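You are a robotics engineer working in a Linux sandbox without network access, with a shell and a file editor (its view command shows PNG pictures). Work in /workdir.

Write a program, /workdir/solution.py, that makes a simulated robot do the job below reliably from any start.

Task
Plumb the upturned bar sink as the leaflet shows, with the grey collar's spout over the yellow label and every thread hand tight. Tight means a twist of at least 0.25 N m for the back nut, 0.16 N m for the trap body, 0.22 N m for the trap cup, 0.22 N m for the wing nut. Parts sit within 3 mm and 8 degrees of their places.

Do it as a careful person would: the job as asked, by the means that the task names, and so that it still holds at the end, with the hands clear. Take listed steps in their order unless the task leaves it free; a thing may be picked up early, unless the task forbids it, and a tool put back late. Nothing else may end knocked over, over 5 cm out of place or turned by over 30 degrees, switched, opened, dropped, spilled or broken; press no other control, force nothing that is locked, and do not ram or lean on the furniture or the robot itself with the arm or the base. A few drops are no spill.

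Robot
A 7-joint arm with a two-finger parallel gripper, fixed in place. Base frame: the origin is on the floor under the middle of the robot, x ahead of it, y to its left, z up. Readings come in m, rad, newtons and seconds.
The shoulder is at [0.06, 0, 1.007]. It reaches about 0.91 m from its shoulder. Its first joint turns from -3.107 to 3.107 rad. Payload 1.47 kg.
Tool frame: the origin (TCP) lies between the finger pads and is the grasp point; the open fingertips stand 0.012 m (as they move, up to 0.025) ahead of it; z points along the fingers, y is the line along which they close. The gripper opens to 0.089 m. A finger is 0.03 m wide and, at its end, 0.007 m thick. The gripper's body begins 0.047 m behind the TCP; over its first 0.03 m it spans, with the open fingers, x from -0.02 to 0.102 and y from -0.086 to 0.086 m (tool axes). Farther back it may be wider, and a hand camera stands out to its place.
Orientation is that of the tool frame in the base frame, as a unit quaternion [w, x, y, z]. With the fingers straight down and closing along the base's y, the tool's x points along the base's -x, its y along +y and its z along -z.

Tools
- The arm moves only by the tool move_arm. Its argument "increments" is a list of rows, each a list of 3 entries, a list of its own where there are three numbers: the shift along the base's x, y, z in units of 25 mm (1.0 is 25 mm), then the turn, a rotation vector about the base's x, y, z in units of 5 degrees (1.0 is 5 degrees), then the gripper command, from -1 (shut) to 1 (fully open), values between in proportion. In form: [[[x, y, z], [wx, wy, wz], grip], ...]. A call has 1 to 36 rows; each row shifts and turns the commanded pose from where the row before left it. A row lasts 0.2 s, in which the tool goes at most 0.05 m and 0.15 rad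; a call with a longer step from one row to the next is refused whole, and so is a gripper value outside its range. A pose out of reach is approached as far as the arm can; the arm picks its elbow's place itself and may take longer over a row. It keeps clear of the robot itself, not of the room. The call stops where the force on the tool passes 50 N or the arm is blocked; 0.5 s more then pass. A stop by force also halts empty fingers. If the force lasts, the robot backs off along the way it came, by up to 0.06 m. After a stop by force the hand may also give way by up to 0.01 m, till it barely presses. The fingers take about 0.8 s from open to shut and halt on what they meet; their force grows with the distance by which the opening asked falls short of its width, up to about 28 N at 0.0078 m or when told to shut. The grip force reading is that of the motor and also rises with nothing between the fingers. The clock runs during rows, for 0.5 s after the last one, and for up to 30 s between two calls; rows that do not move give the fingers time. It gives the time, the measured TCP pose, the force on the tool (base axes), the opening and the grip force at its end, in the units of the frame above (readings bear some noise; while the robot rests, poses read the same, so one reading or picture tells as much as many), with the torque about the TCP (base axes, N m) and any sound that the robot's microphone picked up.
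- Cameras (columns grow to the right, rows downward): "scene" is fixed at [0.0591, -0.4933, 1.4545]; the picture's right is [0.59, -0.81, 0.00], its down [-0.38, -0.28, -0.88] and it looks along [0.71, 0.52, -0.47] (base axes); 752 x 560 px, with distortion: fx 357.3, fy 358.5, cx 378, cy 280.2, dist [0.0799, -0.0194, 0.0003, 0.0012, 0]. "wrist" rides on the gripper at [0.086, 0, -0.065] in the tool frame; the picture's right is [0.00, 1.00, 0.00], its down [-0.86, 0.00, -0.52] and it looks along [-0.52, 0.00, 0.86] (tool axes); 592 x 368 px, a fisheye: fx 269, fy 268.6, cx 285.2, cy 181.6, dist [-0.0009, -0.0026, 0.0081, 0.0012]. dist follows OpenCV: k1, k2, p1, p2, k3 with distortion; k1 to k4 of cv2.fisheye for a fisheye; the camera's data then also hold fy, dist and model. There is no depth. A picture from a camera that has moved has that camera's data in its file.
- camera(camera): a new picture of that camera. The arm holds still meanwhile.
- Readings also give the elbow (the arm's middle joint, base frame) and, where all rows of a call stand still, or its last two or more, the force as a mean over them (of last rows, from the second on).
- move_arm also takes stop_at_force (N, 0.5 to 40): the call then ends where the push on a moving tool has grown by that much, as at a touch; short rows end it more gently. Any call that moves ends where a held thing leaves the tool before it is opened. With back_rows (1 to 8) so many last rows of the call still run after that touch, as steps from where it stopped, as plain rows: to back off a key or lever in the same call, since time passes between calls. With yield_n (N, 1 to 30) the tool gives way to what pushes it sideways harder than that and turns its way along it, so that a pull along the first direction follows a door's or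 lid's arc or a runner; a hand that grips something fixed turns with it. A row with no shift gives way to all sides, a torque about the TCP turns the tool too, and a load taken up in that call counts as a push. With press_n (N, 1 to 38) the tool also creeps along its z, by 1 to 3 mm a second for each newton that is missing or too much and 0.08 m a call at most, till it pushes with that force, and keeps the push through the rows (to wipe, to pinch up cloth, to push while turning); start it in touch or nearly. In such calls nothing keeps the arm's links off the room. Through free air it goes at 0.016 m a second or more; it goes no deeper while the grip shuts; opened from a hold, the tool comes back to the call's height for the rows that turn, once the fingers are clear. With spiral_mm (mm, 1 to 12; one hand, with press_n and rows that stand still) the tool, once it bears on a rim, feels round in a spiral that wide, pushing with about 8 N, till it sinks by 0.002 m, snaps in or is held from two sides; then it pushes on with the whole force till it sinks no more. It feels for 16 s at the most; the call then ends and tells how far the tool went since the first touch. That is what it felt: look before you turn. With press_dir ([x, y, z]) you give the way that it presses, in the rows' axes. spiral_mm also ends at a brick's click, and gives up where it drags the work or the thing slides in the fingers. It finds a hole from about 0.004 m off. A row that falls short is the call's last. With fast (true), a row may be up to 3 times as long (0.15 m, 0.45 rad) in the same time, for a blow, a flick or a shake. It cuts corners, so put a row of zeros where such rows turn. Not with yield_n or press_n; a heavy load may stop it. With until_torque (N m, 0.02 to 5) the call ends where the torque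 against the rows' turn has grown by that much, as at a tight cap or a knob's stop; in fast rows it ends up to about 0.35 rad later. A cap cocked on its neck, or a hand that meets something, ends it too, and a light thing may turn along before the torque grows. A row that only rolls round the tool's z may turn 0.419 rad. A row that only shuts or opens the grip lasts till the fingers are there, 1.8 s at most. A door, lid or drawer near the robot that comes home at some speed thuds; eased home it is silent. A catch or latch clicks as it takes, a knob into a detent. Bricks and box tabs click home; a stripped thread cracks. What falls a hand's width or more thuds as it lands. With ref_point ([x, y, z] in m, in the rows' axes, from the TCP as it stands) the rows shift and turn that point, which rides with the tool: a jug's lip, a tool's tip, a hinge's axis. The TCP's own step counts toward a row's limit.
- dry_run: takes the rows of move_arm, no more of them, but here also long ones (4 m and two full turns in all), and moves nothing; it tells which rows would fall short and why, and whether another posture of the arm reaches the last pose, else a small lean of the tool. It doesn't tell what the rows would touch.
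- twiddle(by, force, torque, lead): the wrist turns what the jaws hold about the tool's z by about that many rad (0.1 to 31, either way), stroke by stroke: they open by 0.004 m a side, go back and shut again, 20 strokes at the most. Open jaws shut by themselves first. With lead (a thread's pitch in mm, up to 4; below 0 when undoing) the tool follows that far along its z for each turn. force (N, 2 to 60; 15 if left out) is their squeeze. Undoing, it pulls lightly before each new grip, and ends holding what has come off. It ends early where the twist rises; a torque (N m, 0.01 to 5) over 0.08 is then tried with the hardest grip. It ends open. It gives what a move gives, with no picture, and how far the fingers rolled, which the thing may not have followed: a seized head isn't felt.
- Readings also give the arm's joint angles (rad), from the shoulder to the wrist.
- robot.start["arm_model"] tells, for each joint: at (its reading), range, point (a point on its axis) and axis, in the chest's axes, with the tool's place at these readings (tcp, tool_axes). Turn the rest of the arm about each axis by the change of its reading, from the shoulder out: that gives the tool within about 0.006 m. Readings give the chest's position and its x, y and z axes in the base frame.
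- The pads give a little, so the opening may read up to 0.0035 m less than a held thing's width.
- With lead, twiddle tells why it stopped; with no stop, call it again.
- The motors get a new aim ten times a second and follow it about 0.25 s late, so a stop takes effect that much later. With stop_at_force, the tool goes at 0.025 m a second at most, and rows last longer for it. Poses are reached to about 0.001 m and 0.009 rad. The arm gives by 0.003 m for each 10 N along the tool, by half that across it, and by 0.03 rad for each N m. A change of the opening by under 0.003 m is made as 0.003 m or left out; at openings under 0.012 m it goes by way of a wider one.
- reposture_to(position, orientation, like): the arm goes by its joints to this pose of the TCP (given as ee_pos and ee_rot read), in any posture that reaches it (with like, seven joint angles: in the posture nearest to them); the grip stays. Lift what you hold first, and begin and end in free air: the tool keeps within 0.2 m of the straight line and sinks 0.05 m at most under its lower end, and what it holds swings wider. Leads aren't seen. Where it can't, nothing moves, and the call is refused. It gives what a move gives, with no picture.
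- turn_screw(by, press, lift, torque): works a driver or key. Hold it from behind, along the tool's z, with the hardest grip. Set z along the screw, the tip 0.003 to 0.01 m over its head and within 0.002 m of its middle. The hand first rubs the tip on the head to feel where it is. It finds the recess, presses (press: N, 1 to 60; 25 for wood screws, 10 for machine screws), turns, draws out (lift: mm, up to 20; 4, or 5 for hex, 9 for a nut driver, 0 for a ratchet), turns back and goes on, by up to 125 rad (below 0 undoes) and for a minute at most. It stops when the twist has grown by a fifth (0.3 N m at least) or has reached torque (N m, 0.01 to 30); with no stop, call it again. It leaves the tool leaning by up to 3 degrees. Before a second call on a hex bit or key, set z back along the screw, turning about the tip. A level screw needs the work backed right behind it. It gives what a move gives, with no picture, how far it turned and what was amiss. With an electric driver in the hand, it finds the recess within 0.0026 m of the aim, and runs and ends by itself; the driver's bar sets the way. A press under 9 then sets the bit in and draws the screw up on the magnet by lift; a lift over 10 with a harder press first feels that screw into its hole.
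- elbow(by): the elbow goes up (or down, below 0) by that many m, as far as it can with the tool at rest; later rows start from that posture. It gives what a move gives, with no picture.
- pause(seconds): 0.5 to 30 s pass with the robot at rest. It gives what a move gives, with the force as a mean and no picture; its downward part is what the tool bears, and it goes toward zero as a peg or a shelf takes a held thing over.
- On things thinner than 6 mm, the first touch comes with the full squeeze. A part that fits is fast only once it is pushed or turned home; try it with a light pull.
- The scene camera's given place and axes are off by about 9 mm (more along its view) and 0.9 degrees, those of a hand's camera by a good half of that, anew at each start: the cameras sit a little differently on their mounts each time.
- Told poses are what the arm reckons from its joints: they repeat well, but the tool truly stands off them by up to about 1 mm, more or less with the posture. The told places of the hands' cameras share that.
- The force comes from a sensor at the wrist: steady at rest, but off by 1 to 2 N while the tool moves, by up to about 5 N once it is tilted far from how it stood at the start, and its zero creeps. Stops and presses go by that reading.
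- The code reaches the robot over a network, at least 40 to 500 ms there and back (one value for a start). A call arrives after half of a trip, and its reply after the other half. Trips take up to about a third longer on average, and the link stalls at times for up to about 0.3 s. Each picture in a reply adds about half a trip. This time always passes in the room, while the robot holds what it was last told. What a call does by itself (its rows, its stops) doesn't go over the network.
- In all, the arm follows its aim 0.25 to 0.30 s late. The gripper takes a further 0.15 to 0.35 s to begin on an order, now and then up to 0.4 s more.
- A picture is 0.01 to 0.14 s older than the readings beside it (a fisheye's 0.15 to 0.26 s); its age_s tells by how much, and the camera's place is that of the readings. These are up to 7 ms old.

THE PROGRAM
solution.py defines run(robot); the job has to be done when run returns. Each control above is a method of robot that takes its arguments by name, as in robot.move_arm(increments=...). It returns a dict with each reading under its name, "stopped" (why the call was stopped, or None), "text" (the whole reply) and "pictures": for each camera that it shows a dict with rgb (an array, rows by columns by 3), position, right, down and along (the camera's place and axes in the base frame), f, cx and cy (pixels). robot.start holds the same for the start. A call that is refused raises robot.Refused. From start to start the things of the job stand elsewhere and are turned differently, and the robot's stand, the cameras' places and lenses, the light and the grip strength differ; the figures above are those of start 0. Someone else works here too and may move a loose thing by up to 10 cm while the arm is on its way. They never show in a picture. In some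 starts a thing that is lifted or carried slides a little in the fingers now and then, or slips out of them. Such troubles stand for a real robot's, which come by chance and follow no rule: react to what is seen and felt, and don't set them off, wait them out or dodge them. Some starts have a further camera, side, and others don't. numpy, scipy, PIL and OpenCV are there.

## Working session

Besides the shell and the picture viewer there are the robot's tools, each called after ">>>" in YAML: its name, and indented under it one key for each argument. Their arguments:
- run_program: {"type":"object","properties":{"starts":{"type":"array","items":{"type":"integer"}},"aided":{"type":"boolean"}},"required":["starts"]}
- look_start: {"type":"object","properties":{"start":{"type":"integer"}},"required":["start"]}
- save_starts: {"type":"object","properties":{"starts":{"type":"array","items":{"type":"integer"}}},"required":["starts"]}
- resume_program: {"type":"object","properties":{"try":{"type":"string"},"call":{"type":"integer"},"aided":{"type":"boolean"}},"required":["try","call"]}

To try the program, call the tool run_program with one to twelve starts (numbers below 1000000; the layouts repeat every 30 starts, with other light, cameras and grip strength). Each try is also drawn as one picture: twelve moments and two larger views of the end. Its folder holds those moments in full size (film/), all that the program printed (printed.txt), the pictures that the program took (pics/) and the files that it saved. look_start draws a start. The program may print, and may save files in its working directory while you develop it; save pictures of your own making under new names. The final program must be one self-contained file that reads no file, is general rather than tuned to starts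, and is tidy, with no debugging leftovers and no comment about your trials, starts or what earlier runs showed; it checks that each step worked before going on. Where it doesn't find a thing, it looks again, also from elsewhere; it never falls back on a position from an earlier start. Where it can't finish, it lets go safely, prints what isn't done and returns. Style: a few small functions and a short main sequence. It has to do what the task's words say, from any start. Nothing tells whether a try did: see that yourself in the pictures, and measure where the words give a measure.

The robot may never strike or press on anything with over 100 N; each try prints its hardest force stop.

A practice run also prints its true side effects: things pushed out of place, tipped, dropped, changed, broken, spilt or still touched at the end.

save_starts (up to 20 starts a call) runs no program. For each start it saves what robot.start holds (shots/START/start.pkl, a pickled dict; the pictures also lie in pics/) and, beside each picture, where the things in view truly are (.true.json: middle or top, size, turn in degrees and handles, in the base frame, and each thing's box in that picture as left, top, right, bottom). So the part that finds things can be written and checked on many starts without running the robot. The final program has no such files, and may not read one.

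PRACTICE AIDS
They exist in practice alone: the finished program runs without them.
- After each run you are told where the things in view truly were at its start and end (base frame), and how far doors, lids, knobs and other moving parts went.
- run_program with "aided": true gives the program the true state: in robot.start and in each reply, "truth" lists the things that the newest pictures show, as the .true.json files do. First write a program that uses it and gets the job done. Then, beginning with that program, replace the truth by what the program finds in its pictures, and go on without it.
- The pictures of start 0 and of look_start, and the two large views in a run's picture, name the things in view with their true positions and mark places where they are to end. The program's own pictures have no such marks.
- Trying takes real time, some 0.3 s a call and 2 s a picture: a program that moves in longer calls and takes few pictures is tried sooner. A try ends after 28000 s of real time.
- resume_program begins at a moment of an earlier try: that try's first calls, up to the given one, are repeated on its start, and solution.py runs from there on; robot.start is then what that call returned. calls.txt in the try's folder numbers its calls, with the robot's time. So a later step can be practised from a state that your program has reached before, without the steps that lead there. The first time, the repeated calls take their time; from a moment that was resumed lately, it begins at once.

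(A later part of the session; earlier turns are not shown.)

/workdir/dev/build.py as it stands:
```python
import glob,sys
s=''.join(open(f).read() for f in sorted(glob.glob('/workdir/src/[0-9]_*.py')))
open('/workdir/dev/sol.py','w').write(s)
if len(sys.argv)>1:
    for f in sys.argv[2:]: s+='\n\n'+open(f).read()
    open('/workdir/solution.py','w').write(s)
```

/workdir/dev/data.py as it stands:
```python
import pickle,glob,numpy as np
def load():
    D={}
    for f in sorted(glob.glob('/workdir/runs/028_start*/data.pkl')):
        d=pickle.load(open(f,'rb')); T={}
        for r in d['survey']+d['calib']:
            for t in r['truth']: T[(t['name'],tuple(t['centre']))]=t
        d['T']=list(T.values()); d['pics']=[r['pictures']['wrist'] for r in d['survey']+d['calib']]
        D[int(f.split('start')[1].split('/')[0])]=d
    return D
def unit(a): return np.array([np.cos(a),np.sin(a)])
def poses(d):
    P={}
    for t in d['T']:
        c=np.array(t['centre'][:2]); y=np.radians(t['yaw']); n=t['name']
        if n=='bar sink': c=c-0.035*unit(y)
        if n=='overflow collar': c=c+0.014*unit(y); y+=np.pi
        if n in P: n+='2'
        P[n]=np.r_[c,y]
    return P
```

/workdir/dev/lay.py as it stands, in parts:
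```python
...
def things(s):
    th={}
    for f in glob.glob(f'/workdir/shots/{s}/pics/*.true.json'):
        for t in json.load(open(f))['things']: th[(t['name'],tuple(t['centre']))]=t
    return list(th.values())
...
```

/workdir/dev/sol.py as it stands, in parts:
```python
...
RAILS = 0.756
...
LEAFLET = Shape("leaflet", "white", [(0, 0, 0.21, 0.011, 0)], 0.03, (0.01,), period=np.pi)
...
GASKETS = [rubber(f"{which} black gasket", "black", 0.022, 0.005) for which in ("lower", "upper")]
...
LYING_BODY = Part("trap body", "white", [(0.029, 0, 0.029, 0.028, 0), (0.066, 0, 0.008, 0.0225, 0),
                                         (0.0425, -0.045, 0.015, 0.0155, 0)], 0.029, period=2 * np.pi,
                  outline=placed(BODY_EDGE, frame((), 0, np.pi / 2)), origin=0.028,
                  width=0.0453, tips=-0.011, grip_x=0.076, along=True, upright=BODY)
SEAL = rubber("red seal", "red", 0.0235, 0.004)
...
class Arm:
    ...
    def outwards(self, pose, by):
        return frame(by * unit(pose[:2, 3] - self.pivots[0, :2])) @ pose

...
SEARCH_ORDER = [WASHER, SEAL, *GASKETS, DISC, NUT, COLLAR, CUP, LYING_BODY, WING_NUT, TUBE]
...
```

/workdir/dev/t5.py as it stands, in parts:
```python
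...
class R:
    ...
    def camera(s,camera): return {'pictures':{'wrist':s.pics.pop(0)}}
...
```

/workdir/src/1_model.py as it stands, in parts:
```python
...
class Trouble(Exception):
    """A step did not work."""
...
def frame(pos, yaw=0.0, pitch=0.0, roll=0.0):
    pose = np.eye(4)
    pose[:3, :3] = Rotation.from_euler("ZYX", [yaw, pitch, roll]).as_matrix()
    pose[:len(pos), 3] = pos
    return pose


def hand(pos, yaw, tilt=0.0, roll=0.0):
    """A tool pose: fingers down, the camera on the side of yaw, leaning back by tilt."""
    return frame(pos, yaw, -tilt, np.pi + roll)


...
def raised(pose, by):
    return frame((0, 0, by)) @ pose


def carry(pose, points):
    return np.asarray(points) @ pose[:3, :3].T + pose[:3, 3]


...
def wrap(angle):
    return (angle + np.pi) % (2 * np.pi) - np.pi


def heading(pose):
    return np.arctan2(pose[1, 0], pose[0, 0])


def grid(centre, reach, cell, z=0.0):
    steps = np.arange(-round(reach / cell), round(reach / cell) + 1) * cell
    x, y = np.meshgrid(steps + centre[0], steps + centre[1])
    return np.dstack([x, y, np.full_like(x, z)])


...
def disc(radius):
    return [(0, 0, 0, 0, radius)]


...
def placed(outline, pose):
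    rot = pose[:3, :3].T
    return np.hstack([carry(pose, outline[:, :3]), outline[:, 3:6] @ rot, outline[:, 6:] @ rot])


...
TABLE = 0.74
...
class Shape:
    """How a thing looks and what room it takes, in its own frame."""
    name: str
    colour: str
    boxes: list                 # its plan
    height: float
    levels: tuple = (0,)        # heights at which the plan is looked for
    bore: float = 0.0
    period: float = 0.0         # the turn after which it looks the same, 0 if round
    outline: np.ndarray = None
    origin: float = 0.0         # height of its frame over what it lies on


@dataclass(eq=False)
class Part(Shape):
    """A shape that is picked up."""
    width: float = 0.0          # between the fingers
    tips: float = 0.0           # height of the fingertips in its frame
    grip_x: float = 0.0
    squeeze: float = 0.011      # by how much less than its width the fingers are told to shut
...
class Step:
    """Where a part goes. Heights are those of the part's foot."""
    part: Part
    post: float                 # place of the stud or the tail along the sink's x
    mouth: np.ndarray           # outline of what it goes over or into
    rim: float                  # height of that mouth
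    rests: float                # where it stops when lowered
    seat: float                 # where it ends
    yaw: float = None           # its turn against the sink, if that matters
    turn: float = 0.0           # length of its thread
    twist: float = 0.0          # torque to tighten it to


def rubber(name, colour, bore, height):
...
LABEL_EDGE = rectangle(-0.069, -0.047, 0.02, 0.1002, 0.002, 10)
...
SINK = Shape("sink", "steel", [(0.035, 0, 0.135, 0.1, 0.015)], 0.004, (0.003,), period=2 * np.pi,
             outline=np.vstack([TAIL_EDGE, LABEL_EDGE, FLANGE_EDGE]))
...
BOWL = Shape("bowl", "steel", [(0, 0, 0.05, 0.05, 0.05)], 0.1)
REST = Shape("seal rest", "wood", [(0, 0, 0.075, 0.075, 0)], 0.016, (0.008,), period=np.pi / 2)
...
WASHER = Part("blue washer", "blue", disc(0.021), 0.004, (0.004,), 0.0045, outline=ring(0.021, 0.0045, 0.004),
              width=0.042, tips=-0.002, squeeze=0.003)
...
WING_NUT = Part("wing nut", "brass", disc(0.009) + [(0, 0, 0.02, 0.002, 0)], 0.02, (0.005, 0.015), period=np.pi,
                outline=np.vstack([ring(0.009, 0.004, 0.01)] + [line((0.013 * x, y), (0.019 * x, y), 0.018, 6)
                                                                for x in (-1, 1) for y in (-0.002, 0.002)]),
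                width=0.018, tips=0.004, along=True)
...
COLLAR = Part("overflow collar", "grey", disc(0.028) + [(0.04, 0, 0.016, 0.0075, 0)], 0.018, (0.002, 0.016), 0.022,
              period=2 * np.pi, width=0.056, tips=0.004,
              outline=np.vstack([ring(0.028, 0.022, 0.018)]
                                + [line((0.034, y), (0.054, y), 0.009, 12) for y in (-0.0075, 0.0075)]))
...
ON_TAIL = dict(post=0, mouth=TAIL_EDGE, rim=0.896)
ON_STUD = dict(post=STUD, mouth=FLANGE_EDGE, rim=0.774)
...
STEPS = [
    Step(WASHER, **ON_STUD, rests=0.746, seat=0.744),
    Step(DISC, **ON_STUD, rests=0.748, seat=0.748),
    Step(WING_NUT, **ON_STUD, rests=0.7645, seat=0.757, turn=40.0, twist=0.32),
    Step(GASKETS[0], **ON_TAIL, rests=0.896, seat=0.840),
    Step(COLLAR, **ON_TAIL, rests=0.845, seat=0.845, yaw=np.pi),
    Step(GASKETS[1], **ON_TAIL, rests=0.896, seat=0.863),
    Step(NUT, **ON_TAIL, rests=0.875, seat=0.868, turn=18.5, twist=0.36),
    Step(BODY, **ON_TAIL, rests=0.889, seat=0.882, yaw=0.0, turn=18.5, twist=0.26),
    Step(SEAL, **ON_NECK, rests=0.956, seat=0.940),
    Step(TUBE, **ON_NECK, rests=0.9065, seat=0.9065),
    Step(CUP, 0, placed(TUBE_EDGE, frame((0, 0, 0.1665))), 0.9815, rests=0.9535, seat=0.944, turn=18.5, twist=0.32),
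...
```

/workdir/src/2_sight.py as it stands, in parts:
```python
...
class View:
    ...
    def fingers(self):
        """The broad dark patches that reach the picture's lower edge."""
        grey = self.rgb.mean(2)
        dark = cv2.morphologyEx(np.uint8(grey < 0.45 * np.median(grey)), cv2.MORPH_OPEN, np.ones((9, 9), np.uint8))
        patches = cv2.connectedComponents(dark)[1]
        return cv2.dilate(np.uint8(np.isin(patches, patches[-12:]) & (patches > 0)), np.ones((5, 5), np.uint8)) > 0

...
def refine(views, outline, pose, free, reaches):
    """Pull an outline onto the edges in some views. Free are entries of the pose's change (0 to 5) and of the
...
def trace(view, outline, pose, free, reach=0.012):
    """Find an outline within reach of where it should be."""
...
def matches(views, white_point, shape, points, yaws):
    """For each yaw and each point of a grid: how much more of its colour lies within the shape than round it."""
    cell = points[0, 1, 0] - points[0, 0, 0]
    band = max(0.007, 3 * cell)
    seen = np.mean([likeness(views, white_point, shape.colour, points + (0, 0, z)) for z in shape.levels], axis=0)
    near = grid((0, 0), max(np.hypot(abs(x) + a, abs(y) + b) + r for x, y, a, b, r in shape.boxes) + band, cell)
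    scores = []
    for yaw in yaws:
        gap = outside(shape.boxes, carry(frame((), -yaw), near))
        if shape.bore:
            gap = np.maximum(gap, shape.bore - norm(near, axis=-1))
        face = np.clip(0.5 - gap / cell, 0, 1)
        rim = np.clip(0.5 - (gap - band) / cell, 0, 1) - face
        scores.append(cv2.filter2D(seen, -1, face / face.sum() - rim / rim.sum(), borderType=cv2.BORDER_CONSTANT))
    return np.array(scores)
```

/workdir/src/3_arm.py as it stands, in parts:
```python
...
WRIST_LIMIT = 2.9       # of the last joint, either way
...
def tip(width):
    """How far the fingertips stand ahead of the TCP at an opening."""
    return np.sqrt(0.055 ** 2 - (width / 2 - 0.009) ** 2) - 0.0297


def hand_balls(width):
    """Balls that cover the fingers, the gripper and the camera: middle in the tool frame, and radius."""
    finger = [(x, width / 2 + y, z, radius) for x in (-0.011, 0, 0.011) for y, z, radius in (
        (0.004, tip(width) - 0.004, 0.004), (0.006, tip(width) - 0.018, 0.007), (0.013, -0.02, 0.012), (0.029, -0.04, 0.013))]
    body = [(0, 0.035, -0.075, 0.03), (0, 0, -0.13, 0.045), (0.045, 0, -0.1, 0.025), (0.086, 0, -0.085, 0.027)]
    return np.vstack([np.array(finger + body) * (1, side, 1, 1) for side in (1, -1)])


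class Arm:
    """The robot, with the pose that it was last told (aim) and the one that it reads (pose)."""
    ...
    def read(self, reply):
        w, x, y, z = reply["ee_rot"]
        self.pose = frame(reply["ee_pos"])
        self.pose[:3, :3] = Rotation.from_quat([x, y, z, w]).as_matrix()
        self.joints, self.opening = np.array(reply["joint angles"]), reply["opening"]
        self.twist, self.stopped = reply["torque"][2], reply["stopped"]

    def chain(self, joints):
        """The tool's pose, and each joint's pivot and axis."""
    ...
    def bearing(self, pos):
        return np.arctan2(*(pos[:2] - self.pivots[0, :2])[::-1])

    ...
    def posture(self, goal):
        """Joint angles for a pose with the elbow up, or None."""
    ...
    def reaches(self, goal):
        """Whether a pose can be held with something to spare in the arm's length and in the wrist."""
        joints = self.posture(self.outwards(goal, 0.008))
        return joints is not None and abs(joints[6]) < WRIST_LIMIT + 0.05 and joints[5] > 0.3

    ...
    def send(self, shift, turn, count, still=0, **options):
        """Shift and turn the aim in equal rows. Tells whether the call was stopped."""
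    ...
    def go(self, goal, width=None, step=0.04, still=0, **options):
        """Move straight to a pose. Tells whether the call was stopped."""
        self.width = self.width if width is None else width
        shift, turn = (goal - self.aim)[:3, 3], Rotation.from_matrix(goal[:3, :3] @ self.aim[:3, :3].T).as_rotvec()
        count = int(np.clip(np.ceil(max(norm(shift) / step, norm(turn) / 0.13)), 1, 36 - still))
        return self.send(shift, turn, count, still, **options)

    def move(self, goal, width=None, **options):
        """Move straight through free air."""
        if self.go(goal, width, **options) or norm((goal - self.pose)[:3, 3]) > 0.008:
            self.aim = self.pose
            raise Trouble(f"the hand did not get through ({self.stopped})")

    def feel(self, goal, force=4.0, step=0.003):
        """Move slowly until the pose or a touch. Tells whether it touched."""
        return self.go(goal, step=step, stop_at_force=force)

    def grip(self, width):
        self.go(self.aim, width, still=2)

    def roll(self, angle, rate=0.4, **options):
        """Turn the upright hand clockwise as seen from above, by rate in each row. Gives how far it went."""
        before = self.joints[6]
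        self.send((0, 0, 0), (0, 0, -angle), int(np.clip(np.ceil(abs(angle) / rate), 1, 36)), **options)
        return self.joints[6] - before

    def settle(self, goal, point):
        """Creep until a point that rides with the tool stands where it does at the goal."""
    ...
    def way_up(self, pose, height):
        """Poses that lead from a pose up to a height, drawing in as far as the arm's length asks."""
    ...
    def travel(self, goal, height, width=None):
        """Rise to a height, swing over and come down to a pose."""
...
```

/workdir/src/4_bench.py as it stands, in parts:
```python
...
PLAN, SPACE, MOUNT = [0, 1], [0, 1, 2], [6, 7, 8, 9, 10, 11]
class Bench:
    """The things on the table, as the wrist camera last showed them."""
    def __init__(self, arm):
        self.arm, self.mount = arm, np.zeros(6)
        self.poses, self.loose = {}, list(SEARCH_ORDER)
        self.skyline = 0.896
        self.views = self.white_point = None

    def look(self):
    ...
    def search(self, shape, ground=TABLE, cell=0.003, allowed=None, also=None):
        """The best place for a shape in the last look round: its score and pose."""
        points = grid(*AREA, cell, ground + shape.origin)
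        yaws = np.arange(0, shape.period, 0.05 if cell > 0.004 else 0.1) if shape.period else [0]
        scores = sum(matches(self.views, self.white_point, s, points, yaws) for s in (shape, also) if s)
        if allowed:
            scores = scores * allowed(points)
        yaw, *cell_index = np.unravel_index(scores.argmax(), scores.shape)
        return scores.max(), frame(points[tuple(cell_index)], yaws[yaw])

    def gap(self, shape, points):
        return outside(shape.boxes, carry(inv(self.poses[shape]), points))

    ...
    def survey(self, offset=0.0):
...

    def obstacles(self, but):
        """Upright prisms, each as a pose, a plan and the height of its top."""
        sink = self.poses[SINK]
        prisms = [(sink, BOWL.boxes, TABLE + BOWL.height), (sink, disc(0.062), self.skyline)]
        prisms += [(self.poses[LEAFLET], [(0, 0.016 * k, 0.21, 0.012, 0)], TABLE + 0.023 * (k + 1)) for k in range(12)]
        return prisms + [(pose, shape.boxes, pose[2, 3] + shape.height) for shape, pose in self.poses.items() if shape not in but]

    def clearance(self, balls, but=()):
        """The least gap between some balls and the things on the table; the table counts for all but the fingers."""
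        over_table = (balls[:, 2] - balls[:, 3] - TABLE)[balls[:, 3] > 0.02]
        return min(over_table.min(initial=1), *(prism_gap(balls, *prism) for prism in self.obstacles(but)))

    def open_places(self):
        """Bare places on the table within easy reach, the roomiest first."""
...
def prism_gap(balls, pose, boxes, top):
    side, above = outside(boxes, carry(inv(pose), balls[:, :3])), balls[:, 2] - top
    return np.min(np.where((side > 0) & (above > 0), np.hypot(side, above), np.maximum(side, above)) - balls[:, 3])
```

```bash
cd /workdir; python3 - <<'E'
import re
p='src/1_model.py'; s=open(p).read()
s=s.replace('''    twist: float = 0.0          # torque to tighten it to
''','''    twist: float = 0.0          # torque to tighten it to
    push: float = None          # opening of the fingers that push it home
''')
s=s.replace('''    Step(WASHER, **ON_STUD, rests=0.746, seat=0.744),''','''    Step(WASHER, **ON_STUD, rests=0.747, seat=0.744, push=0.022),''')
s=s.replace('''rests=0.896, seat=0.840),''','''rests=0.896, seat=0.840, push=0.051),''')
s=s.replace('''rests=0.896, seat=0.863),''','''rests=0.896, seat=0.863, push=0.051),''')
s=s.replace('''rests=0.956, seat=0.940),''','''rests=0.956, seat=0.940, push=0.052),''')
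s=s.replace('''rests=0.9065, seat=0.9065),''','''rests=0.9065, seat=0.9065, push=0.02),''')
s=s.replace('''    origin: float = 0.0         # height of its frame over what it lies on
''','''    origin: float = 0.0         # height of its frame over what it lies on

    @property
    def radius(self):
        return max(np.hypot(abs(x) + half_x, abs(y) + half_y) + rounding for x, y, half_x, half_y, rounding in self.boxes)

    def yaws(self, step):
        return np.arange(0, self.period, step) if self.period else [0]
''')
open(p,'w').write(s)

p='src/2_sight.py'; s=open(p).read()
s=s.replace('''max(np.hypot(abs(x) + a, abs(y) + b) + r for x, y, a, b, r in shape.boxes) + band''','shape.radius + band')
open(p,'w').write(s)

p='src/3_arm.py'; s=open(p).read()
s=s.replace('''        self.twist, self.stopped = reply["torque"][2], reply["stopped"]
''','''        self.twist, self.stopped = reply["torque"][2], reply["stopped"]
        self.holds = reply["grip_force"] > 0.7 and self.opening > 0.002
''')
s=s.replace('''    def roll(self, angle, rate=0.4, **options):
        """Turn the upright hand clockwise as seen from above, by rate in each row. Gives how far it went."""
        before = self.joints[6]
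        self.send((0, 0, 0), (0, 0, -angle), int(np.clip(np.ceil(abs(angle) / rate), 1, 36)), **options)
        return self.joints[6] - before
''','''    def roll(self, angle, rate=0.4, lead=0.0, **options):
        """Turn the upright hand clockwise as seen from above, by rate in each row, sinking by lead for each rad."""
        self.send((0, 0, -lead * angle), (0, 0, -angle), int(np.clip(np.ceil(abs(angle) / rate), 1, 36)), **options)
''')
open(p,'w').write(s)

p='src/4_bench.py'; s=open(p).read()
s=s.replace('''        self.skyline = 0.896
        self.views = self.white_point = None
''','''        self.stack = [(BOWL.boxes, TABLE + BOWL.height), (disc(0.021), ON_TAIL["rim"])]
        self.views = self.white_point = self.held = None

    def cruise(self, hang=0.025):
        """A height of the TCP at which something that hangs from it passes over everything."""
        return max(top for _, top in self.stack) + hang + 0.04

    def post(self, step, z):
        return carry(self.poses[SINK], (step.post, 0, z - TABLE))

    def form(self, part):
        """The shape in which a part lies there, standing or on its side, or None."""
        return next((shape for shape in self.poses if shape is part or getattr(shape, "upright", None) is part), None)
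''')
s=s.replace('''        yaws = np.arange(0, shape.period, 0.05 if cell > 0.004 else 0.1) if shape.period else [0]
''','''        yaws = shape.yaws(0.05 if cell > 0.004 else 0.1)
''')
s=s.replace('''        sink = self.poses[SINK]
        prisms = [(sink, BOWL.boxes, TABLE + BOWL.height), (sink, disc(0.062), self.skyline)]
''','''        prisms = [(self.poses[SINK], boxes, top) for boxes, top in self.stack]
''')
s=s.replace('''    def obstacles(self, but):''','''    def locate(self, part):
        """Look closely at a part under the hand."""
        view, pose = self.look(), self.poses[part]
        points, yaws = grid(pose[:2, 3], 0.09, 0.002, pose[2, 3]), part.yaws(0.1)
        scores = matches([view], self.white_point, part, points, yaws) * (norm(points - pose[:3, 3], axis=-1) < 0.02)
        yaw, *cell_index = np.unravel_index(scores.argmax(), scores.shape)
        pose = frame(points[tuple(cell_index)], yaws[yaw])
        self.poses[part], share = trace(view, part.outline, pose, PLAN + [5] * bool(part.period), 0.006)
        note("locate", part, self.poses[part], score=scores.max(), share=share)
        if scores.max() < 0.15 or share < 0.3:
            del self.poses[part]
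            raise Trouble("it is not where it was seen")

    def track_sink(self, view, mouth):
        """Follow the sink's small shifts by the mouth that the next part goes on."""
        sink = trace(view, mouth, self.poses[SINK], PLAN, 0.008)[0]
        sink = refine([view], np.vstack([mouth, LABEL_EDGE]), sink, PLAN + [5], (0.003, 0.002))[0]
        sink, share = refine([view], mouth, sink, PLAN + [5], (0.001, 0.001))
        note("track", SINK, sink, share=share)
        if share < 0.15:
            raise Trouble("the sink is not where it was seen")
        self.poses[SINK] = sink

    def obstacles(self, but):''')
open(p,'w').write(s)
E
cat > src/5_pick.py <<'E'


# ---------------------------------------------------------------- picking up and setting down

TILTS = (0, 0.09, 0.17, 0.27, 0.38, 0.5, 0.62, 0.73, 0.84)
COLLAR_WALL = 0.006


@dataclass
class Hold:
    """A way to hold a part."""
    part: Part
    inside: np.ndarray          # the part's pose in the tool frame
    width: float                # of what is between the fingers
    opening: float              # with which they come and go
    final: bool                 # whether the part can go to its place like this
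    cost: float

    @property
    def hang(self):
        """How far the fingers or the part reach from the TCP."""
        return max(0.025, norm(self.inside[:3, 3]))

    def tool(self, pos, yaw):
        """The tool pose that holds the part level at pos while the hand faces yaw."""
        tool = inv(self.inside)
        facing = tool[:2, 0] + tool[:2, 2]
        return frame(pos, yaw - np.arctan2(facing[1], facing[0])) @ tool


def pinch(part, pose, yaw, tilt, roll, side, width):
    """The tool pose that puts the fingertips at a part's flanks, just clear of the table."""
    edge = min(0.015, 0.0025 / max(np.sin(tilt), 0.01))
    point = carry(pose, (part.grip_x, 0, part.tips)) + side * np.array([-np.sin(yaw), np.cos(yaw), 0])
    point[2] = max(point[2], TABLE + 0.0015 + edge * np.sin(tilt))
    return hand(point, yaw, tilt, roll) @ frame((0.015 - edge, 0, -tip(width - part.soft * part.squeeze)))


def directions(bench, part):
    """Yaws of the hand that suit a part, each with how far it is off the best one."""
    pose = bench.poses[part]
    if pose[2, 3] - part.origin > TABLE + 0.005:
        axis, slants = heading(bench.poses[REST]), (0, -0.12, 0.12)
    elif part.along:
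        axis, slants = heading(pose), (0,) if part.upright else (0, -0.4, 0.4, -0.8, 0.8)
    else:
        return [(yaw, 0) for yaw in bench.arm.bearing(pose[:3, 3]) + np.arange(-2.8, 2.9, 0.2)]
    return [(axis + flip + slant, abs(slant)) for flip, slant in product((0, np.pi), slants)]


def holds(bench, part):
    """The ways to take a part where it lies."""
    pose = bench.poses[part]
    rolls = (0, -0.13, 0.13, -0.26, 0.26) if part.upright else (0,)
    sides = (0, -0.025, 0.025) if part is COLLAR else (0,)
    for (yaw, slant), tilt, roll, side in product(directions(bench, part), TILTS, rolls, sides):
        width = COLLAR_WALL if side else part.width
        opening = 0.05 if slant > 0.2 else width + (0.01 if part.soft else 0.015)
        final = tilt <= (0.17 if part.tips < 0 and not part.upright else 0) and slant < 0.2 and not side
        if part.upright:
            final = final and np.cos(yaw - heading(pose)) > 0
        wrist = abs(wrap(yaw - bench.arm.bearing(pose[:3, 3])))
        cost = 2 * (not final) + tilt + slant + abs(roll) + 10 * abs(side) + 0.05 * wrist
        yield Hold(part, inv(pinch(part, pose, yaw, tilt, roll, side, width)) @ pose, width, opening, final, cost)


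def over_part(hold, tool):
    """The pose from which a part is looked at before it is taken."""
    return raised(tool, hold.part.height - hold.part.tips + 0.045)


def choose_hold(bench, step, part):
    """The best hold that the arm reaches with room for the hand."""
    arm, pose, options = bench.arm, bench.poses[part], []
    but = (part, REST) if bench.gap(REST, pose[:3, 3]) < 0 else (part,)
    for hold in holds(bench, part):
        tool, balls = pose @ inv(hold.inside), hand_balls(hold.opening)
        balls[:, :3] = carry(tool, balls[:, :3])
        fingertips = balls[balls[:, 3] < 0.005]
        if len(part.boxes) == 1 or part is WING_NUT or prism_gap(fingertips, pose, part.boxes[1:], 1) > 0.003:
            room = bench.clearance(balls, but)
            options += [(hold.cost - 50 * min(room, 0.012), len(options), hold, tool)] * int(room > 0.002)
    for _, _, hold, tool in sorted(options):
        if (arm.reaches(tool) and arm.reaches(over_part(hold, tool)) and bench.clearance(arm.balls(tool, hold.opening), but) > 0.002
                and (part is not step.part or not hold.final or approach(bench, step, hold) is not None)):
            return hold
    raise Trouble("the hand finds no room to take it")


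def pick_up(bench, step, part):
    arm = bench.arm
    hold = choose_hold(bench, step, part)
    arm.travel(over_part(hold, bench.poses[part] @ inv(hold.inside)), bench.cruise(), hold.opening)
    seen = bench.poses[part]
    bench.locate(part)
    found = bench.poses[part]
    turn = wrap(2 * (heading(found) - heading(seen))) / 2 if part.period else 0
    bench.poses[part] = frame(found[:3, 3], heading(seen) + turn) if abs(turn) < 0.3 and part.period < 4 else found
    if abs(wrap(heading(bench.poses[part]) - heading(seen))) > 0.3:
        return pick_up(bench, step, part)
    tool = bench.poses[part] @ inv(hold.inside)
    above = raised(tool, part.height - part.tips + 0.012)
    arm.move(above)
    arm.settle(above, hold.inside[:3, 3])
    if arm.feel(tool) and arm.pose[2, 3] > tool[2, 3] + 0.002:
        raise Trouble("the fingers met something on the way down")
    arm.grip(max(hold.width - part.squeeze, 0))
    pose = bench.poses.pop(part)
    if not arm.holds or abs(arm.opening - hold.width + part.soft * part.squeeze) > 0.005:
        raise Trouble("the fingers did not close on it")
    across = hold.inside[1, 3]
    hold.inside = inv(arm.pose) @ pose
    hold.inside[1, 3] = across
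    bench.held = hold


def check_hold(bench, view):
    """See how the part sits in the fingers."""
    hold, arm = bench.held, bench.arm
    if not arm.holds:
        raise Trouble("it slipped out of the fingers")
    note("hold", hold.part, arm.pose @ hold.inside)
    if hold.part.soft:
        return
    start = frame(hold.inside[:3, 3])
    outline = placed(hold.part.outline, inv(start) @ hold.inside)
    pose, share = refine([view], outline, arm.pose @ start, PLAN, (0.003, 0.0015, 0.001))
    note("plan", hold.part, pose @ inv(start) @ hold.inside, share=share, shift=1000 * (inv(arm.pose @ start) @ pose)[:3, 3])
    full, share = refine([view], outline, arm.pose @ start, SPACE + [4], (0.006, 0.003, 0.0015, 0.001))
    note("full", hold.part, full @ inv(start) @ hold.inside, share=share, shift=1000 * (inv(arm.pose @ start) @ full)[:3, 3],
         pitch=np.degrees((inv(arm.pose @ start) @ full)[0, 2]))
    if norm((inv(arm.pose @ start) @ pose)[:3, 3]) < 0.0015:
        hold.inside = inv(arm.pose) @ pose @ inv(start) @ hold.inside


def let_go(bench):
    bench.arm.grip(bench.held.opening)
    bench.held = None


def set_aside(bench):
    """Stand the held part on an open place, where the upright hand can take it."""
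    arm, hold = bench.arm, bench.held
    if hold.part.upright and hold.final:
        bench.loose[bench.loose.index(hold.part)] = hold.part.upright
        hold.part, hold.inside = hold.part.upright, hold.inside @ frame((), 0, np.pi / 2)
    part = hold.part
    for place, turn in product(bench.open_places()[:15], (-1.05, 1.05, -1.57, 1.57)):
        goal = hold.tool(place + (0, 0, part.origin), arm.bearing(place) + turn)
        if arm.reaches(goal) and bench.clearance(arm.balls(goal, hold.opening)) > 0.01:
            break
    else:
        raise Trouble("there is no open place for it")
    arm.travel(raised(goal, 0.03), bench.cruise(hold.hang))
    check_hold(bench, bench.look())
    arm.feel(raised(goal, -0.005), 3)
    pose = arm.pose @ hold.inside
    let_go(bench)
    bench.poses[part] = frame((*pose[:2, 3], TABLE + part.origin), heading(pose) * bool(part.period))
    arm.move(raised(arm.aim, 0.03), step=0.01)


def fetch(bench, step):
    """Take a step's part in a hold that fits its place, by way of an open place if need be."""
    for _ in range(4):
        part = bench.form(step.part)
        if part is None:
            raise Trouble("it is not in sight")
        pick_up(bench, step, part)
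        if bench.held.final and part is step.part:
            return
        set_aside(bench)
    raise Trouble("no hold fits its place")
E
cat > src/6_fit.py <<'E'


# ---------------------------------------------------------------- fitting

FIRST_STROKE = 1.2      # turned under a light push, so that a thread catches
FORK = 0.013            # opening of the fingers astride the wing nut's wings
FORK_PLAY = 0.3


def facings(bench, step):
    """Yaws in which the hand may work at a step's place, the best first."""
    sink = bench.poses[SINK]
    if step.part is WING_NUT:
        return heading(sink) + FIRST_STROKE / 2 + np.array([0, np.pi])
    if step.post:
        return heading(sink) + np.array([0, -0.1, 0.1, -0.2, 0.2, -0.3, 0.3, -0.45, 0.45])
    return bench.arm.bearing(sink[:3, 3]) + np.array([0, 0.6, -0.6, 1.2, -1.2, 1.8])


def roomiest(bench, tools, width, stroke=0.0):
    """Of some poses, the first that the arm reaches with room for the hand and for a stroke of the wrist, or None."""
    arm = bench.arm
    tools = [tool for tool in tools if arm.reaches(tool) and arm.posture(tool)[6] + stroke < WRIST_LIMIT + 0.05]
    rooms = [min(bench.clearance(arm.balls(raised(tool, 0.005), width)), 0.006) for tool in tools]
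    return tools[np.argmax(rooms)] if tools and max(rooms) > -0.002 else None


def approach(bench, step, hold):
    """The tool pose at which the held part comes to rest on its place, or None."""
    foot = bench.post(step, step.rests)
    if step.yaw is None:
        tools = [hold.tool(foot, yaw) for yaw in facings(bench, step)]
    else:
        tools = [frame(foot, heading(bench.poses[SINK]) + step.yaw) @ inv(hold.inside)]
    return roomiest(bench, tools, hold.opening, FIRST_STROKE * bool(step.turn))


def line_up(bench, step):
    """Carry the held part to just over its place. Gives the pose at which it will rest."""
    arm, hold = bench.arm, bench.held
    goal, height = approach(bench, step, hold), bench.cruise(hold.hang)
    look = raised(goal, step.rim - step.rests + 0.045) @ frame((0 if step.post else -0.05, 0, 0))
    for pose in arm.way_up(look, height)[-1:] * bool(step.post) + [look]:
        arm.travel(pose, height)
        view = bench.look()
        bench.track_sink(view, step.mouth)
    check_hold(bench, view)
    if step.yaw is None:
        goal = hold.tool(bench.post(step, step.rests), heading(goal))
    else:
        goal = frame(bench.post(step, step.rests), heading(bench.poses[SINK]) + step.yaw) @ inv(hold.inside)
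    arm.move(raised(goal, step.rim - step.rests + 0.025), step=0.015)
    above = raised(goal, step.rim - step.rests + 0.007)
    arm.move(above, step=0.01)
    arm.settle(above, hold.inside[:3, 3])
    return goal


def lower(bench, step, goal):
    """Let a rigid part down over its post, feeling for the way if it catches."""
    arm, hold = bench.arm, bench.held

    def high():
        return (arm.pose @ hold.inside)[2, 3] > step.rests + 0.002

    arm.feel(raised(goal, -0.002), step=0.002)
    if high():
        arm.send((0, 0, 0), (0, 0, 0), 8, press_n=4)
    if high() and (arm.pose @ hold.inside)[2, 3] > step.rim - 0.004:
        arm.send((0, 0, 0), (0, 0, 0), 3, press_n=8, spiral_mm=3)
    if high():
        arm.feel(raised(arm.pose, goal[2, 3] - arm.pose[2, 3] - 0.003), 10, step=0.002)
    if high():
        raise Trouble("it does not go down over its place")
    felt = (arm.pose @ hold.inside)[:2, 3] - bench.post(step, 0)[:2]
    bench.poses[SINK] = frame(felt) @ bench.poses[SINK]


def slip_over(bench, step, goal):
    """Lay a squeezed rubber ring on the rim and let it spring round over it."""
    arm, hold = bench.arm, bench.held
    closed = hold.width - hold.part.squeeze
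    arm.go(goal, step=0.003)
    for width in (0.044, 0.05, 0.054, 0.058, 0.064):
        arm.go(raised(goal, tip(width) - tip(closed)), width, still=2)


def put_on(bench, step):
    """Bring a step's part onto its post, start its thread if it has one, and let go."""
    arm = bench.arm
    fetch(bench, step)
    goal = line_up(bench, step)
    (slip_over if step.part.soft else lower)(bench, step, goal)
    if step.turn:
        foot = carry(arm.pose, bench.held.inside[:3, 3]) - arm.pose[:3, 3]
        arm.roll(FIRST_STROKE, 0.12, press_n=4, until_torque=0.15, ref_point=foot.tolist())
    bench.loose.remove(step.part)
    let_go(bench)


def push_home(bench, step):
    """Push a part down with the fingertips until it sits at its height."""
    arm, top = bench.arm, step.seat + step.part.height
    goal = hand(bench.post(step, top + tip(step.push)), heading(arm.aim))
    arm.move(raised(goal, max(step.rim - top, 0) + 0.012), step=0.015)
    arm.grip(step.push)
    for force in (25, 38):
        arm.feel(raised(goal, -0.0004 * force), force)
        reached = arm.pose[2, 3] - tip(arm.opening)
        note("push", step.part, arm.pose, over=1000 * (reached - top))
        if reached < top + 0.0015:
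            break
    arm.move(raised(goal, max(step.rim - top, 0) + 0.012), step=0.015)
    if abs(reached - top) > 0.002:
        raise Trouble(f"it is felt {1000 * (reached - top):.0f} mm off its seat")


def stroke(arm, step, free_run, zero):
    """Turn on to the wrist's limit: briskly for a free run, then slowly, and in small steps once the twist rises.
    Tells whether the thread is tight."""
    lead, small_steps = (step.rests - step.seat) / step.turn, 0
    if free_run > 0.2:
        arm.roll(min(free_run, WRIST_LIMIT - arm.joints[6]), 0.25, lead, until_torque=0.15)
    for _ in range(60):
        if arm.twist - zero >= step.twist:
            return True
        room = WRIST_LIMIT - arm.joints[6]
        if room < 0.05:
            break
        small_steps = 6 if arm.stopped or arm.twist - zero > 0.09 else small_steps - 1
        if small_steps > 0:
            arm.roll(0.03, still=2)
        else:
            arm.roll(min(room, 2.3), 0.065, lead, until_torque=0.08)
    return False


def grip_again(bench, step, foot):
    """Turn the open hand back and grip a round part anew. Gives the twist that the open hand reads."""
    arm, part = bench.arm, step.part
    arm.grip(part.width + 0.013)
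    arm.roll(-WRIST_LIMIT - arm.joints[6])
    goal = hand(bench.post(step, foot + part.tips + tip(part.width)), heading(arm.aim))
    arm.move(goal)
    arm.settle(goal, (0, 0, 0))
    zero = arm.twist
    arm.grip(part.width - part.squeeze)
    if not arm.holds:
        raise Trouble("it is not on its place")
    return zero


def fork_again(bench, step, foot, wings):
    """Lift the fingers off the wing nut, turn back and set them astride its wings, which lie along the yaw wings."""
    arm = bench.arm
    goal = hand(bench.post(step, foot + 0.0125 + tip(FORK)), wings)
    arm.move(frame((*arm.aim[:2, 3], goal[2, 3] + 0.013), 0) @ frame(-arm.aim[:3, 3]) @ arm.aim)
    start = (arm.joints[6] + wrap(heading(arm.pose) - wings) + WRIST_LIMIT) % np.pi - WRIST_LIMIT
    arm.roll(start - arm.joints[6])
    for slant in (0, 0.3, -0.3, 0.6, -0.6):
        turned = hand(goal[:3, 3], heading(arm.aim) if not slant else along + slant)
        along = heading(turned) - slant
        arm.move(raised(turned, 0.013), FORK, still=2)
        zero = arm.twist
        if not arm.feel(turned) or arm.pose[2, 3] < goal[2, 3] + 0.002:
            return zero
    raise Trouble("the fingers do not go astride its wings")


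def tighten(bench, step):
    """Screw a part down stroke by stroke until the wrist feels the twist asked."""
    arm, turned, wings = bench.arm, FIRST_STROKE, heading(bench.arm.pose)
    play = FORK_PLAY * (step.part is WING_NUT)
    while turned < step.turn + 10:
        foot = step.rests + (step.seat - step.rests) * min(turned / step.turn, 1)
        zero = fork_again(bench, step, foot, wings) if play else grip_again(bench, step, foot)
        start = arm.joints[6]
        tight = stroke(arm, step, step.turn - turned - 2, zero)
        turned += arm.joints[6] - start - play
        wings = heading(arm.pose) + play
        note("stroke", step.part, arm.pose, turned=turned, twist=arm.twist - zero)
        if tight:
            break
    if play:
        arm.roll(-play)
    else:
        arm.grip(step.part.width + 0.013)
    if not tight or turned < 0.75 * step.turn:
        raise Trouble("its thread does not run to a tight seat")


def recover(bench, attempt):
    """Free the hand and look at the whole table again, from other places than last time."""
    arm = bench.arm
    arm.aim = arm.pose
    if bench.held and arm.holds:
        set_aside(bench)
    elif arm.holds:
        arm.grip(arm.opening + 0.012)
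    bench.held = None
    bench.survey(0.12 * (-1) ** attempt)


def fit(bench, step):
    for attempt in range(4):
        try:
            if attempt:
                recover(bench, attempt)
            put_on(bench, step)
            break
        except Trouble as trouble:
            print(f"{step.part.name}: {trouble}")
    else:
        raise Trouble("it could not be put on")
    if step.push:
        push_home(bench, step)
    if step.turn:
        tighten(bench, step)
    bench.stack.append(([(step.post, 0, 0, 0, step.part.radius)], step.seat + step.part.height))


def run(robot):
    bench, to_do = Bench(Arm(robot)), list(STEPS)
    try:
        bench.survey()
        while to_do:
            fit(bench, to_do[0])
            note("fitted", to_do[0].part, None)
            to_do.pop(0)
    except Trouble as trouble:
        print(f"Stopped: {trouble}. Not done: {', '.join(step.part.name for step in to_do)}")
    for pose in bench.arm.way_up(bench.arm.pose, bench.cruise(0.06)):
        bench.arm.go(pose)
E
cat > dev/shim.py <<'E'
import time as _time, traceback as _tb
_T={'last':{}, 'n':0, 'things':[]}
_log=open('log.txt','w')
def _w(*a):
    print(*a,file=_log); _log.flush()
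def _truth(shape,pose):
    c=[t for t in _T['things'] if t['name'] in shape.name or shape.name in t['name']]
    if not c: return None
    t=min(c,key=lambda t:norm(np.array(t['centre'])-pose[:3,3]) if pose is not None else -t['centre'][2])
    return t
def _origin(t):
    c=np.array(t['centre'],float); y=np.radians(t['yaw']); u=np.array([np.cos(y),np.sin(y),0]); v=np.array([-u[1],u[0],0])
    if t['name']=='bar sink': return c-0.035*u-(0,0,0.078),y
    if t['name']=='overflow collar': return c+0.014*u-(0,0,0.009),y+np.pi
    if t['name']=='trap body': return (c-0.016*u-0.037*v,y+np.pi/2) if t['tilt']>45 else (c-0.016*u*0+0.016*v-(0,0,0.037),y)
    return c-(0,0,t['size'][2]/2),y
def note(tag,shape,pose,**k):
    s=f"## {tag} {shape.name} "+' '.join(f'{a}={np.round(b,2)}' for a,b in k.items())
    if tag=='fitted':
        _R.camera(camera='wrist') if _T['aided'] else None
        s+=' '+' | '.join(f"{t['name']} {t['centre']} {t['yaw']} {t['tilt']}" for t in _T['things'] if t['name'] in shape.name or t['name']=='bar sink')
        print(f"t={_T['last'].get('time')} n={_T['n']}",s[3:])
    elif tag not in('stroke','push'):
        t=_truth(shape,pose); s+=f" at {np.round(pose[:3,3],4)} yaw {np.degrees(heading(pose)):.1f}"
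        if t:
            o,y=_origin(t); s+=f" ERR {np.round(1000*(pose[:3,3]-o),1)} {np.degrees(wrap(heading(pose)-y)):.1f} tilt {t['tilt']}"
    _w(s)
class _Spy:
    def __init__(s,r): s.r=r; s.start=r.start; s.Refused=r.Refused
    def __getattr__(s,name):
        def call(**k):
            who='>'.join(f.name for f in _tb.extract_stack()[:-1] if f.name in globals() and f.name not in('run','_run','fit','put_on','fetch') or f.name in('travel','settle','survey','feel','grip','roll'))
            try: r=getattr(s.r,name)(**k)
            except s.Refused as e: _w('REFUSED',who,name,e); raise
            _T['n']+=1; _T['last']=r
            if name=='camera': _T['things']=r.get('truth',[]); _w(_T['n'],who,'camera'); return r
            w,x,y,z=r['ee_rot']; R=Rotation.from_quat([x,y,z,w]).as_matrix()
            extra=[l for l in r['text'].split('\n') if l.split(':')[0] not in ('time','ee_pos','ee_rot','wrist_force','torque','opening','grip_force','joint angles','elbow','chest position','chest axes','mean force','stopped','joints allow a turn about the tool\'s z of') and l!=r['stopped']]
            _w(_T['n'],f"{r['time']}",who,name[:3],*[a for a in k if a in('press_n','spiral_mm')],r['ee_pos'],f"y{np.arctan2(R[1,0],R[0,0]):.2f} t{np.degrees(np.arccos(np.clip(-R[2,2],-1,1))):.0f} j{r['joint angles'][6]:.2f} F{r['wrist_force']} T{r['torque'][2]} o{r['opening']} g{r['grip_force']}",('STOP '+r['stopped'][:110]) if r['stopped'] else '',*extra)
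            return r
        return call
_run=run
def print(*a,**k):
    import builtins
    builtins.print(*a,**k)
    if 'file' not in k: _w('@@',*a)
def run(robot):
    global _R
    _R=_Spy(robot); _T['aided']='truth' in robot.start
    _run(_R)
E
python3 dev/build.py && python3 -c "
import sys; sys.path.insert(0,'dev'); import sol"
```

```text
(no output)
```

```bash
cd /workdir; wc -l src/* dev/shim.py; cat > dev/t6.py <<'E'
# offline planner check on all layouts, from truth
import sys,pickle,time
from lay import things
from sol import *
import sol
sol.note=lambda *a,**k:None
from data import load,poses as dposes
LEAF={s%30:dposes(d)['waste leaflet'] for s,d in load().items()}
def u2(a): return np.array([np.cos(a),np.sin(a)])
class R:
    def __init__(s,st): s.start=st
def setup(s):
    st=pickle.load(open(f'/workdir/shots/{s}/start.pkl','rb')); b=Bench(Arm(R(st))); g=0
    for t in things(s):
        c=np.array(t['centre'][:2]); y=np.radians(t['yaw']); n=t['name']
        if n=='bar sink': b.poses[SINK]=frame((*(c-0.035*u2(y)),TABLE),y)
        elif n=='overflow collar': b.poses[COLLAR]=frame((*(c+0.014*u2(y)),TABLE),y+np.pi)
        elif n=='trap body': b.poses[LYING_BODY]=frame((*(c-0.016*u2(y)-0.037*u2(y+np.pi/2)),TABLE+0.028),y+np.pi/2)
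        elif n=='black gasket': b.poses[GASKETS[g]]=frame((*c,RAILS)); g+=1; rails=y
        elif n!='seal rest':
            p=next(p for p in SEARCH_ORDER if p.name==n); b.poses[p]=frame((*c,RAILS if p in(WASHER,SEAL) else TABLE),y*bool(p.period))
    b.poses[REST]=frame((*np.mean([b.poses[p][:2,3] for p in (SEAL,GASKETS[0],GASKETS[1])]+[b.poses[SEAL][:2,3]+0.076*u2(rails)],0),TABLE),rails)
    if s in LEAF: q=LEAF[s]; b.poses[LEAFLET]=frame((*(q[:2]-0.085*u2(q[2]+np.pi/2)),TABLE),q[2])
    else: b.poses[LEAFLET]=frame((0.95,0.2,TABLE),-np.pi/2)
    return b
if __name__=='__main__':
  print({k:np.round(v,2).tolist() for k,v in LEAF.items()})
  for s in map(int,sys.argv[1:]):
    b=setup(s); t=time.time(); o=[]
    for st in STEPS:
        p=b.form(st.part)
        if p is None: o.append('-'); continue
        try:
            h=choose_hold(b,st,p); tool=b.poses[p]@inv(h.inside)
            room=b.clearance(b.arm.balls(tool,h.opening),(p,REST))
            o.append(f"{p.name.split()[-1][:4]}{'' if h.final else '*'}{'W' if h.width==COLLAR_WALL else ''}/{np.degrees(np.arccos(min(1,-tool[2,2]))):.0f}/{room*1000:.0f}")
            if h.final and p is st.part:
                a=approach(b,st,h); o[-1]+=f">{b.clearance(b.arm.balls(raised(a,0.005),h.opening))*1000:.0f}"
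        except Trouble as e: o.append(p.name+' FAIL')
        del b.poses[p]; b.stack.append(([(st.post,0,0,0,st.part.radius)],st.seat+st.part.height))
    print(s,*o,round(time.time()-t),flush=True)
E
cd dev; (timeout 550 python3 t6.py $(seq 0 14) > /tmp/o1 2>&1 & timeout 550 python3 t6.py $(seq 15 29) > /tmp/o2 2>&1; wait); cat /tmp/o1; tail -n +2 /tmp/o2
```

```text
  239 src/1_model.py
  127 src/2_sight.py
  165 src/3_arm.py
  166 src/4_bench.py
  173 src/5_pick.py
  233 src/6_fit.py
   50 dev/shim.py
 1153 total
{0: [0.97, 0.13, -1.82], 2: [0.77, 0.16, -1.64], 3: [0.9, 0.2, -1.5], 7: [0.86, 0.25, -1.59], 8: [0.85, 0.12, -1.43], 11: [0.92, 0.1, -1.48], 15: [0.94, 0.0, -1.48], 17: [0.86, 0.17, -1.88], 21: [0.95, 0.19, -1.36], 25: [0.96, 0.22, -1.76], 28: [0.97, 0.16, -1.5], 29: [0.98, 0.09, -1.5]}
0 wash/0/11>8 disc/0/17>13 nut*/5/18 gask/0/5>16 coll/0/25>14 gask/0/42>16 nut*/15/67 body*/0/14 seal/0/82>7 tube/0/43>12 cup/0/75>27 3
1 wash/0/11>8 disc/0/71>13 nut*/5/74 gask/0/5>16 coll*/29/36 gask/0/41>16 nut*/5/31 body/0/86 seal/0/82>7 tube/0/63>12 cup*/5/101 5
2 wash/0/11>8 disc/0/31>13 nut*/5/35 gask/0/5>16 coll*/5/45 gask/0/41>16 nut/0/36>14 body/0/13 seal/0/82>7 tube/0/42>12 cup/0/30>27 3
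3 wash/0/11>8 disc/0/66>13 nut*/5/25 gask/0/6>16 coll*/10/41 gask/0/41>16 nut/0/14>14 body/7/17 seal/0/82>7 tube/0/64>12 cup/0/102>27 3
4 wash/0/10>8 disc/0/31>13 nut*/10/10 gask/0/5>16 coll*/5/21 gask/0/41>16 nut*/5/31 body/0/27 seal/0/82>7 tube/0/75>12 cup/0/102>27 3
5 wash/0/10>8 disc/0/60>13 nut*/5/18 gask/0/5>16 coll/0/32>13 gask/0/42>16 nut*/15/69 body/0/86 seal/0/82>7 tube/0/66>12 cup/0/67>27 3
6 wash/0/10>8 disc/0/36>13 nut*/5/17 gask/0/4>16 coll*/10/44 gask/0/40>16 nut/0/50>14 body/0/48 seal/0/82>7 tube/0/23>12 cup/0/14>27 2
7 wash/0/11>8 disc/0/21>13 nut*/5/74 gask/0/5>16 coll*/10/46 gask/0/41>16 nut/0/51>14 body/0/39 seal/0/82>7 tube/0/35>12 cup/0/102>27 2
8 wash/0/10>8 disc/0/29>13 nut*/5/50 gask/0/6>16 coll/0/30>13 gask/0/42>16 nut*/22/59 body/0/14 seal/0/82>7 tube/0/79>12 cup/0/64>27 3
9 wash/0/11>8 disc/0/71>13 nut*/5/74 gask/0/5>16 coll*/5/71 gask/0/41>16 nut/0/69>14 body/0/28 seal/0/82>7 tube/0/61>12 cup/0/47>27 2
10 wash/0/11>8 disc/0/19>13 nut*/5/74 gask/0/5>16 coll/0/46>13 gask/0/41>16 nut*/22/67 body/0/49 seal/0/82>7 tube/0/36>12 cup/0/102>27 3
11 wash/0/11>8 disc/0/16>13 nut*/5/15 gask/0/5>16 coll/0/28>13 gask/0/41>16 nut*/10/45 body/0/32 seal/0/82>7 tube/0/74>12 cup/0/102>27 2
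12 wash/0/11>8 disc/0/36>13 nut*/10/4 gask/0/5>16 coll/0/35>13 gask/0/42>16 nut/0/64>14 body/0/23 seal/0/77>7 tube/0/59>12 cup/0/102>27 2
13 wash/0/10>8 disc/0/67>13 nut*/5/74 gask/0/5>16 coll*/10/61 gask/0/41>16 nut*/5/69 body/0/60 seal/0/82>7 tube/0/125>12 cup/0/89>27 3
14 wash/0/11>8 disc/0/43>13 nut*/5/40 gask/0/5>16 coll*/36/28 gask/0/42>16 nut*/5/46 body/0/33 seal/0/82>7 tube/0/125>12 cup/0/64>27 4
15 wash/0/11>8 disc/0/17>13 nut*/5/41 gask/0/5>16 coll*/5/57 gask/0/42>16 nut*/22/67 body/0/79 seal/0/82>7 tube/0/48>12 cup/0/84>27 3
16 wash/0/10>8 disc/0/13>13 nut*/5/45 gask/0/5>16 coll/0/27>13 gask/0/41>16 nut*/22/67 body/0/86 seal/0/82>7 tube/0/98>12 cup/0/102>27 3
17 wash/0/11>8 disc/0/23>13 nut*/5/17 gask/0/5>16 coll/0/71>14 gask/0/41>16 nut*/5/69 body/0/86 seal/0/82>7 tube/0/56>12 cup/0/12>27 3
18 wash/0/10>8 disc/0/56>13 nut*/5/27 gask/0/5>16 coll*/15/41 gask/0/39>16 nut*/42/14 body/0/55 seal/0/82>7 tube*/22/76 cup/0/102>27 5
19 wash/0/10>8 disc/0/27>13 nut*/5/39 gask/0/5>16 coll*/22/43 gask/0/41>16 nut*/10/53 body/0/80 seal/0/82>7 tube/0/51>12 cup/0/102>27 4
20 wash/0/11>8 disc/0/39>13 nut*/0/17 gask/0/5>16 coll*/22/51 gask/0/41>16 back nut FAIL body/0/31 seal/0/82>7 tube/0/84>12 cup/0/67>27 5
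21 wash/0/11>8 disc/0/25>13 nut*/5/17 gask/0/5>16 coll*/42/40 gask/0/41>16 nut*/5/37 body/0/65 seal/0/82>7 tube*/22/74 cup/0/102>27 6
22 wash/0/10>8 disc/0/24>13 nut*/5/14 gask/0/5>16 coll*/15/39 gask/0/25>16 nut*/42/54 body/0/13 seal/0/82>7 tube/0/77>12 cup/0/69>27 4
23 wash/0/10>8 disc/0/22>13 nut*/5/4 gask/0/5>16 coll/0/49>13 gask/0/41>16 nut/0/31>14 body/0/25 seal/0/82>7 tube/0/125>12 cup/0/80>27 2
24 wash/0/11>8 disc/0/14>13 nut*/5/30 gask/0/5>16 coll*/5/71 gask/0/41>16 nut*/29/64 body/7/10 seal/0/82>7 tube/0/71>12 cup/0/102>27 3
25 wash/0/10>8 disc/0/27>13 nut*/5/26 gask/0/5>16 coll*/10/28 gask/0/38>16 nut*/22/28 body/15/73 seal/10/78>5 tube/0/52>12 cup/0/36>27 3
26 wash/0/10>8 disc/0/27>13 nut*/5/67 gask/0/5>16 coll*/29/46 gask/0/42>16 nut*/29/35 body/0/40 seal/5/69>6 tube/0/70>12 cup/0/102>27 5
27 - disc/0/27>13 nut*/5/22 gask/0/5>16 coll*W/42/4 gask/0/39>16 nut*/29/64 body/0/78 seal/0/82>7 tube/0/44>12 cup/0/100>27 6
28 wash/0/11>8 disc/0/71>13 nut*/5/13 gask/0/5>16 coll*/5/19 gask/0/42>16 nut*/22/41 body/0/86 seal/5/82>6 tube/0/44>12 cup*/5/73 3
29 wash/0/10>8 disc/0/27>13 nut*/15/12 gask/0/5>16 coll*/36/59 gask/0/41>16 nut*/15/47 body/0/31 seal/0/82>7 tube/0/87>12 cup/0/102>27 4
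```

```bash
cd /workdir/dev; cat > t7.py <<'E'
from t6 import *
b=setup(20); pose=b.poses[NUT]; arm=b.arm
print(pose[:3,3], norm(pose[:2,3]-(0.06,0)))
y=arm.bearing(pose[:3,3])
for t in (0.5,0.62,0.73,0.84,0.95,1.05):
    tool=pinch(NUT,pose,y,t,0,0,0.056)
    m=[o for o in np.arange(-0.04,0.04,0.002) if arm.posture(arm.outwards(tool,o)) is not None]
    h=[o for o in np.arange(-0.04,0.04,0.002) if arm.posture(arm.outwards(raised(tool,0.055),o)) is not None]
    balls=hand_balls(0.071); balls[:,:3]=carry(tool,balls[:,:3])
    print(t,max(m,default=None),max(h,default=None),b.clearance(balls,(NUT,)), np.round(arm.posture(arm.outwards(tool,-0.02)),2) if arm.posture(arm.outwards(tool,-0.02)) is not None else None)
for s in range(30):
    b=setup(s); print(s,[round(norm(b.poses[p][:2,3]-(0.06,0)),3) for p in (NUT,COLLAR)],end='; ')
E
python3 t7.py
```

```text
[0.639 0.642 0.74 ] 0.8645258816252988
0.5 -0.031999999999999994 -0.029999999999999992 0.0637413770090901 None
0.62 -0.011999999999999976 -0.007999999999999972 0.05909170476717085 [ 0.84  1.34  0.    0.73 -0.    0.45  0.  ]
0.73 0.0020000000000000365 0.010000000000000044 0.05372084048914605 [ 0.84  1.27  0.    0.93 -0.    0.2   0.  ]
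0.84 0.014000000000000047 0.022000000000000054 0.047356106799452125 [ 0.84  1.26  0.    1.05 -0.   -0.    0.  ]
0.95 0.020000000000000052 0.03200000000000006 0.04007443935199395 [ 0.84  1.28  0.    1.1   0.   -0.19 -0.  ]
1.05 0.022000000000000054 0.03600000000000007 0.027376561948528888 [ 0.84  1.31  0.    1.11  0.   -0.34 -0.  ]
0 [np.float64(0.766), np.float64(0.696)]; 1 [np.float64(0.718), np.float64(0.798)]; 2 [np.float64(0.654), np.float64(0.722)]; 3 [np.float64(0.382), np.float64(0.739)]; 4 [np.float64(0.727), np.float64(0.717)]; 5 [np.float64(0.761), np.float64(0.648)]; 6 [np.float64(0.447), np.float64(0.745)]; 7 [np.float64(0.693), np.float64(0.743)]; 8 [np.float64(0.794), np.float64(0.659)]; 9 [np.float64(0.602), np.float64(0.738)]; 10 [np.float64(0.783), np.float64(0.652)]; 11 [np.float64(0.757), np.float64(0.683)]; 12 [np.float64(0.666), np.float64(0.696)]; 13 [np.float64(0.725), np.float64(0.741)]; 14 [np.float64(0.721), np.float64(0.838)]; 15 [np.float64(0.796), np.float64(0.723)]; 16 [np.float64(0.802), np.float64(0.677)]; 17 [np.float64(0.734), np.float64(0.605)]; 18 [np.float64(0.859), np.float64(0.766)]; 19 [np.float64(0.759), np.float64(0.79)]; 20 [np.float64(0.865), np.float64(0.791)]; 21 [np.float64(0.736), np.float64(0.835)]; 22 [np.float64(0.856), np.float64(0.777)]; 23 [np.float64(0.66), np.float64(0.697)]; 24 [np.float64(0.809), np.float64(0.716)]; 25 [np.float64(0.785), np.float64(0.754)]; 26 [np.float64(0.804), np.float64(0.811)]; 27 [np.float64(0.823), np.float64(0.856)]; 28 [np.float64(0.784), np.float64(0.716)]; 29 [np.float64(0.763), np.float64(0.833)]; 
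```

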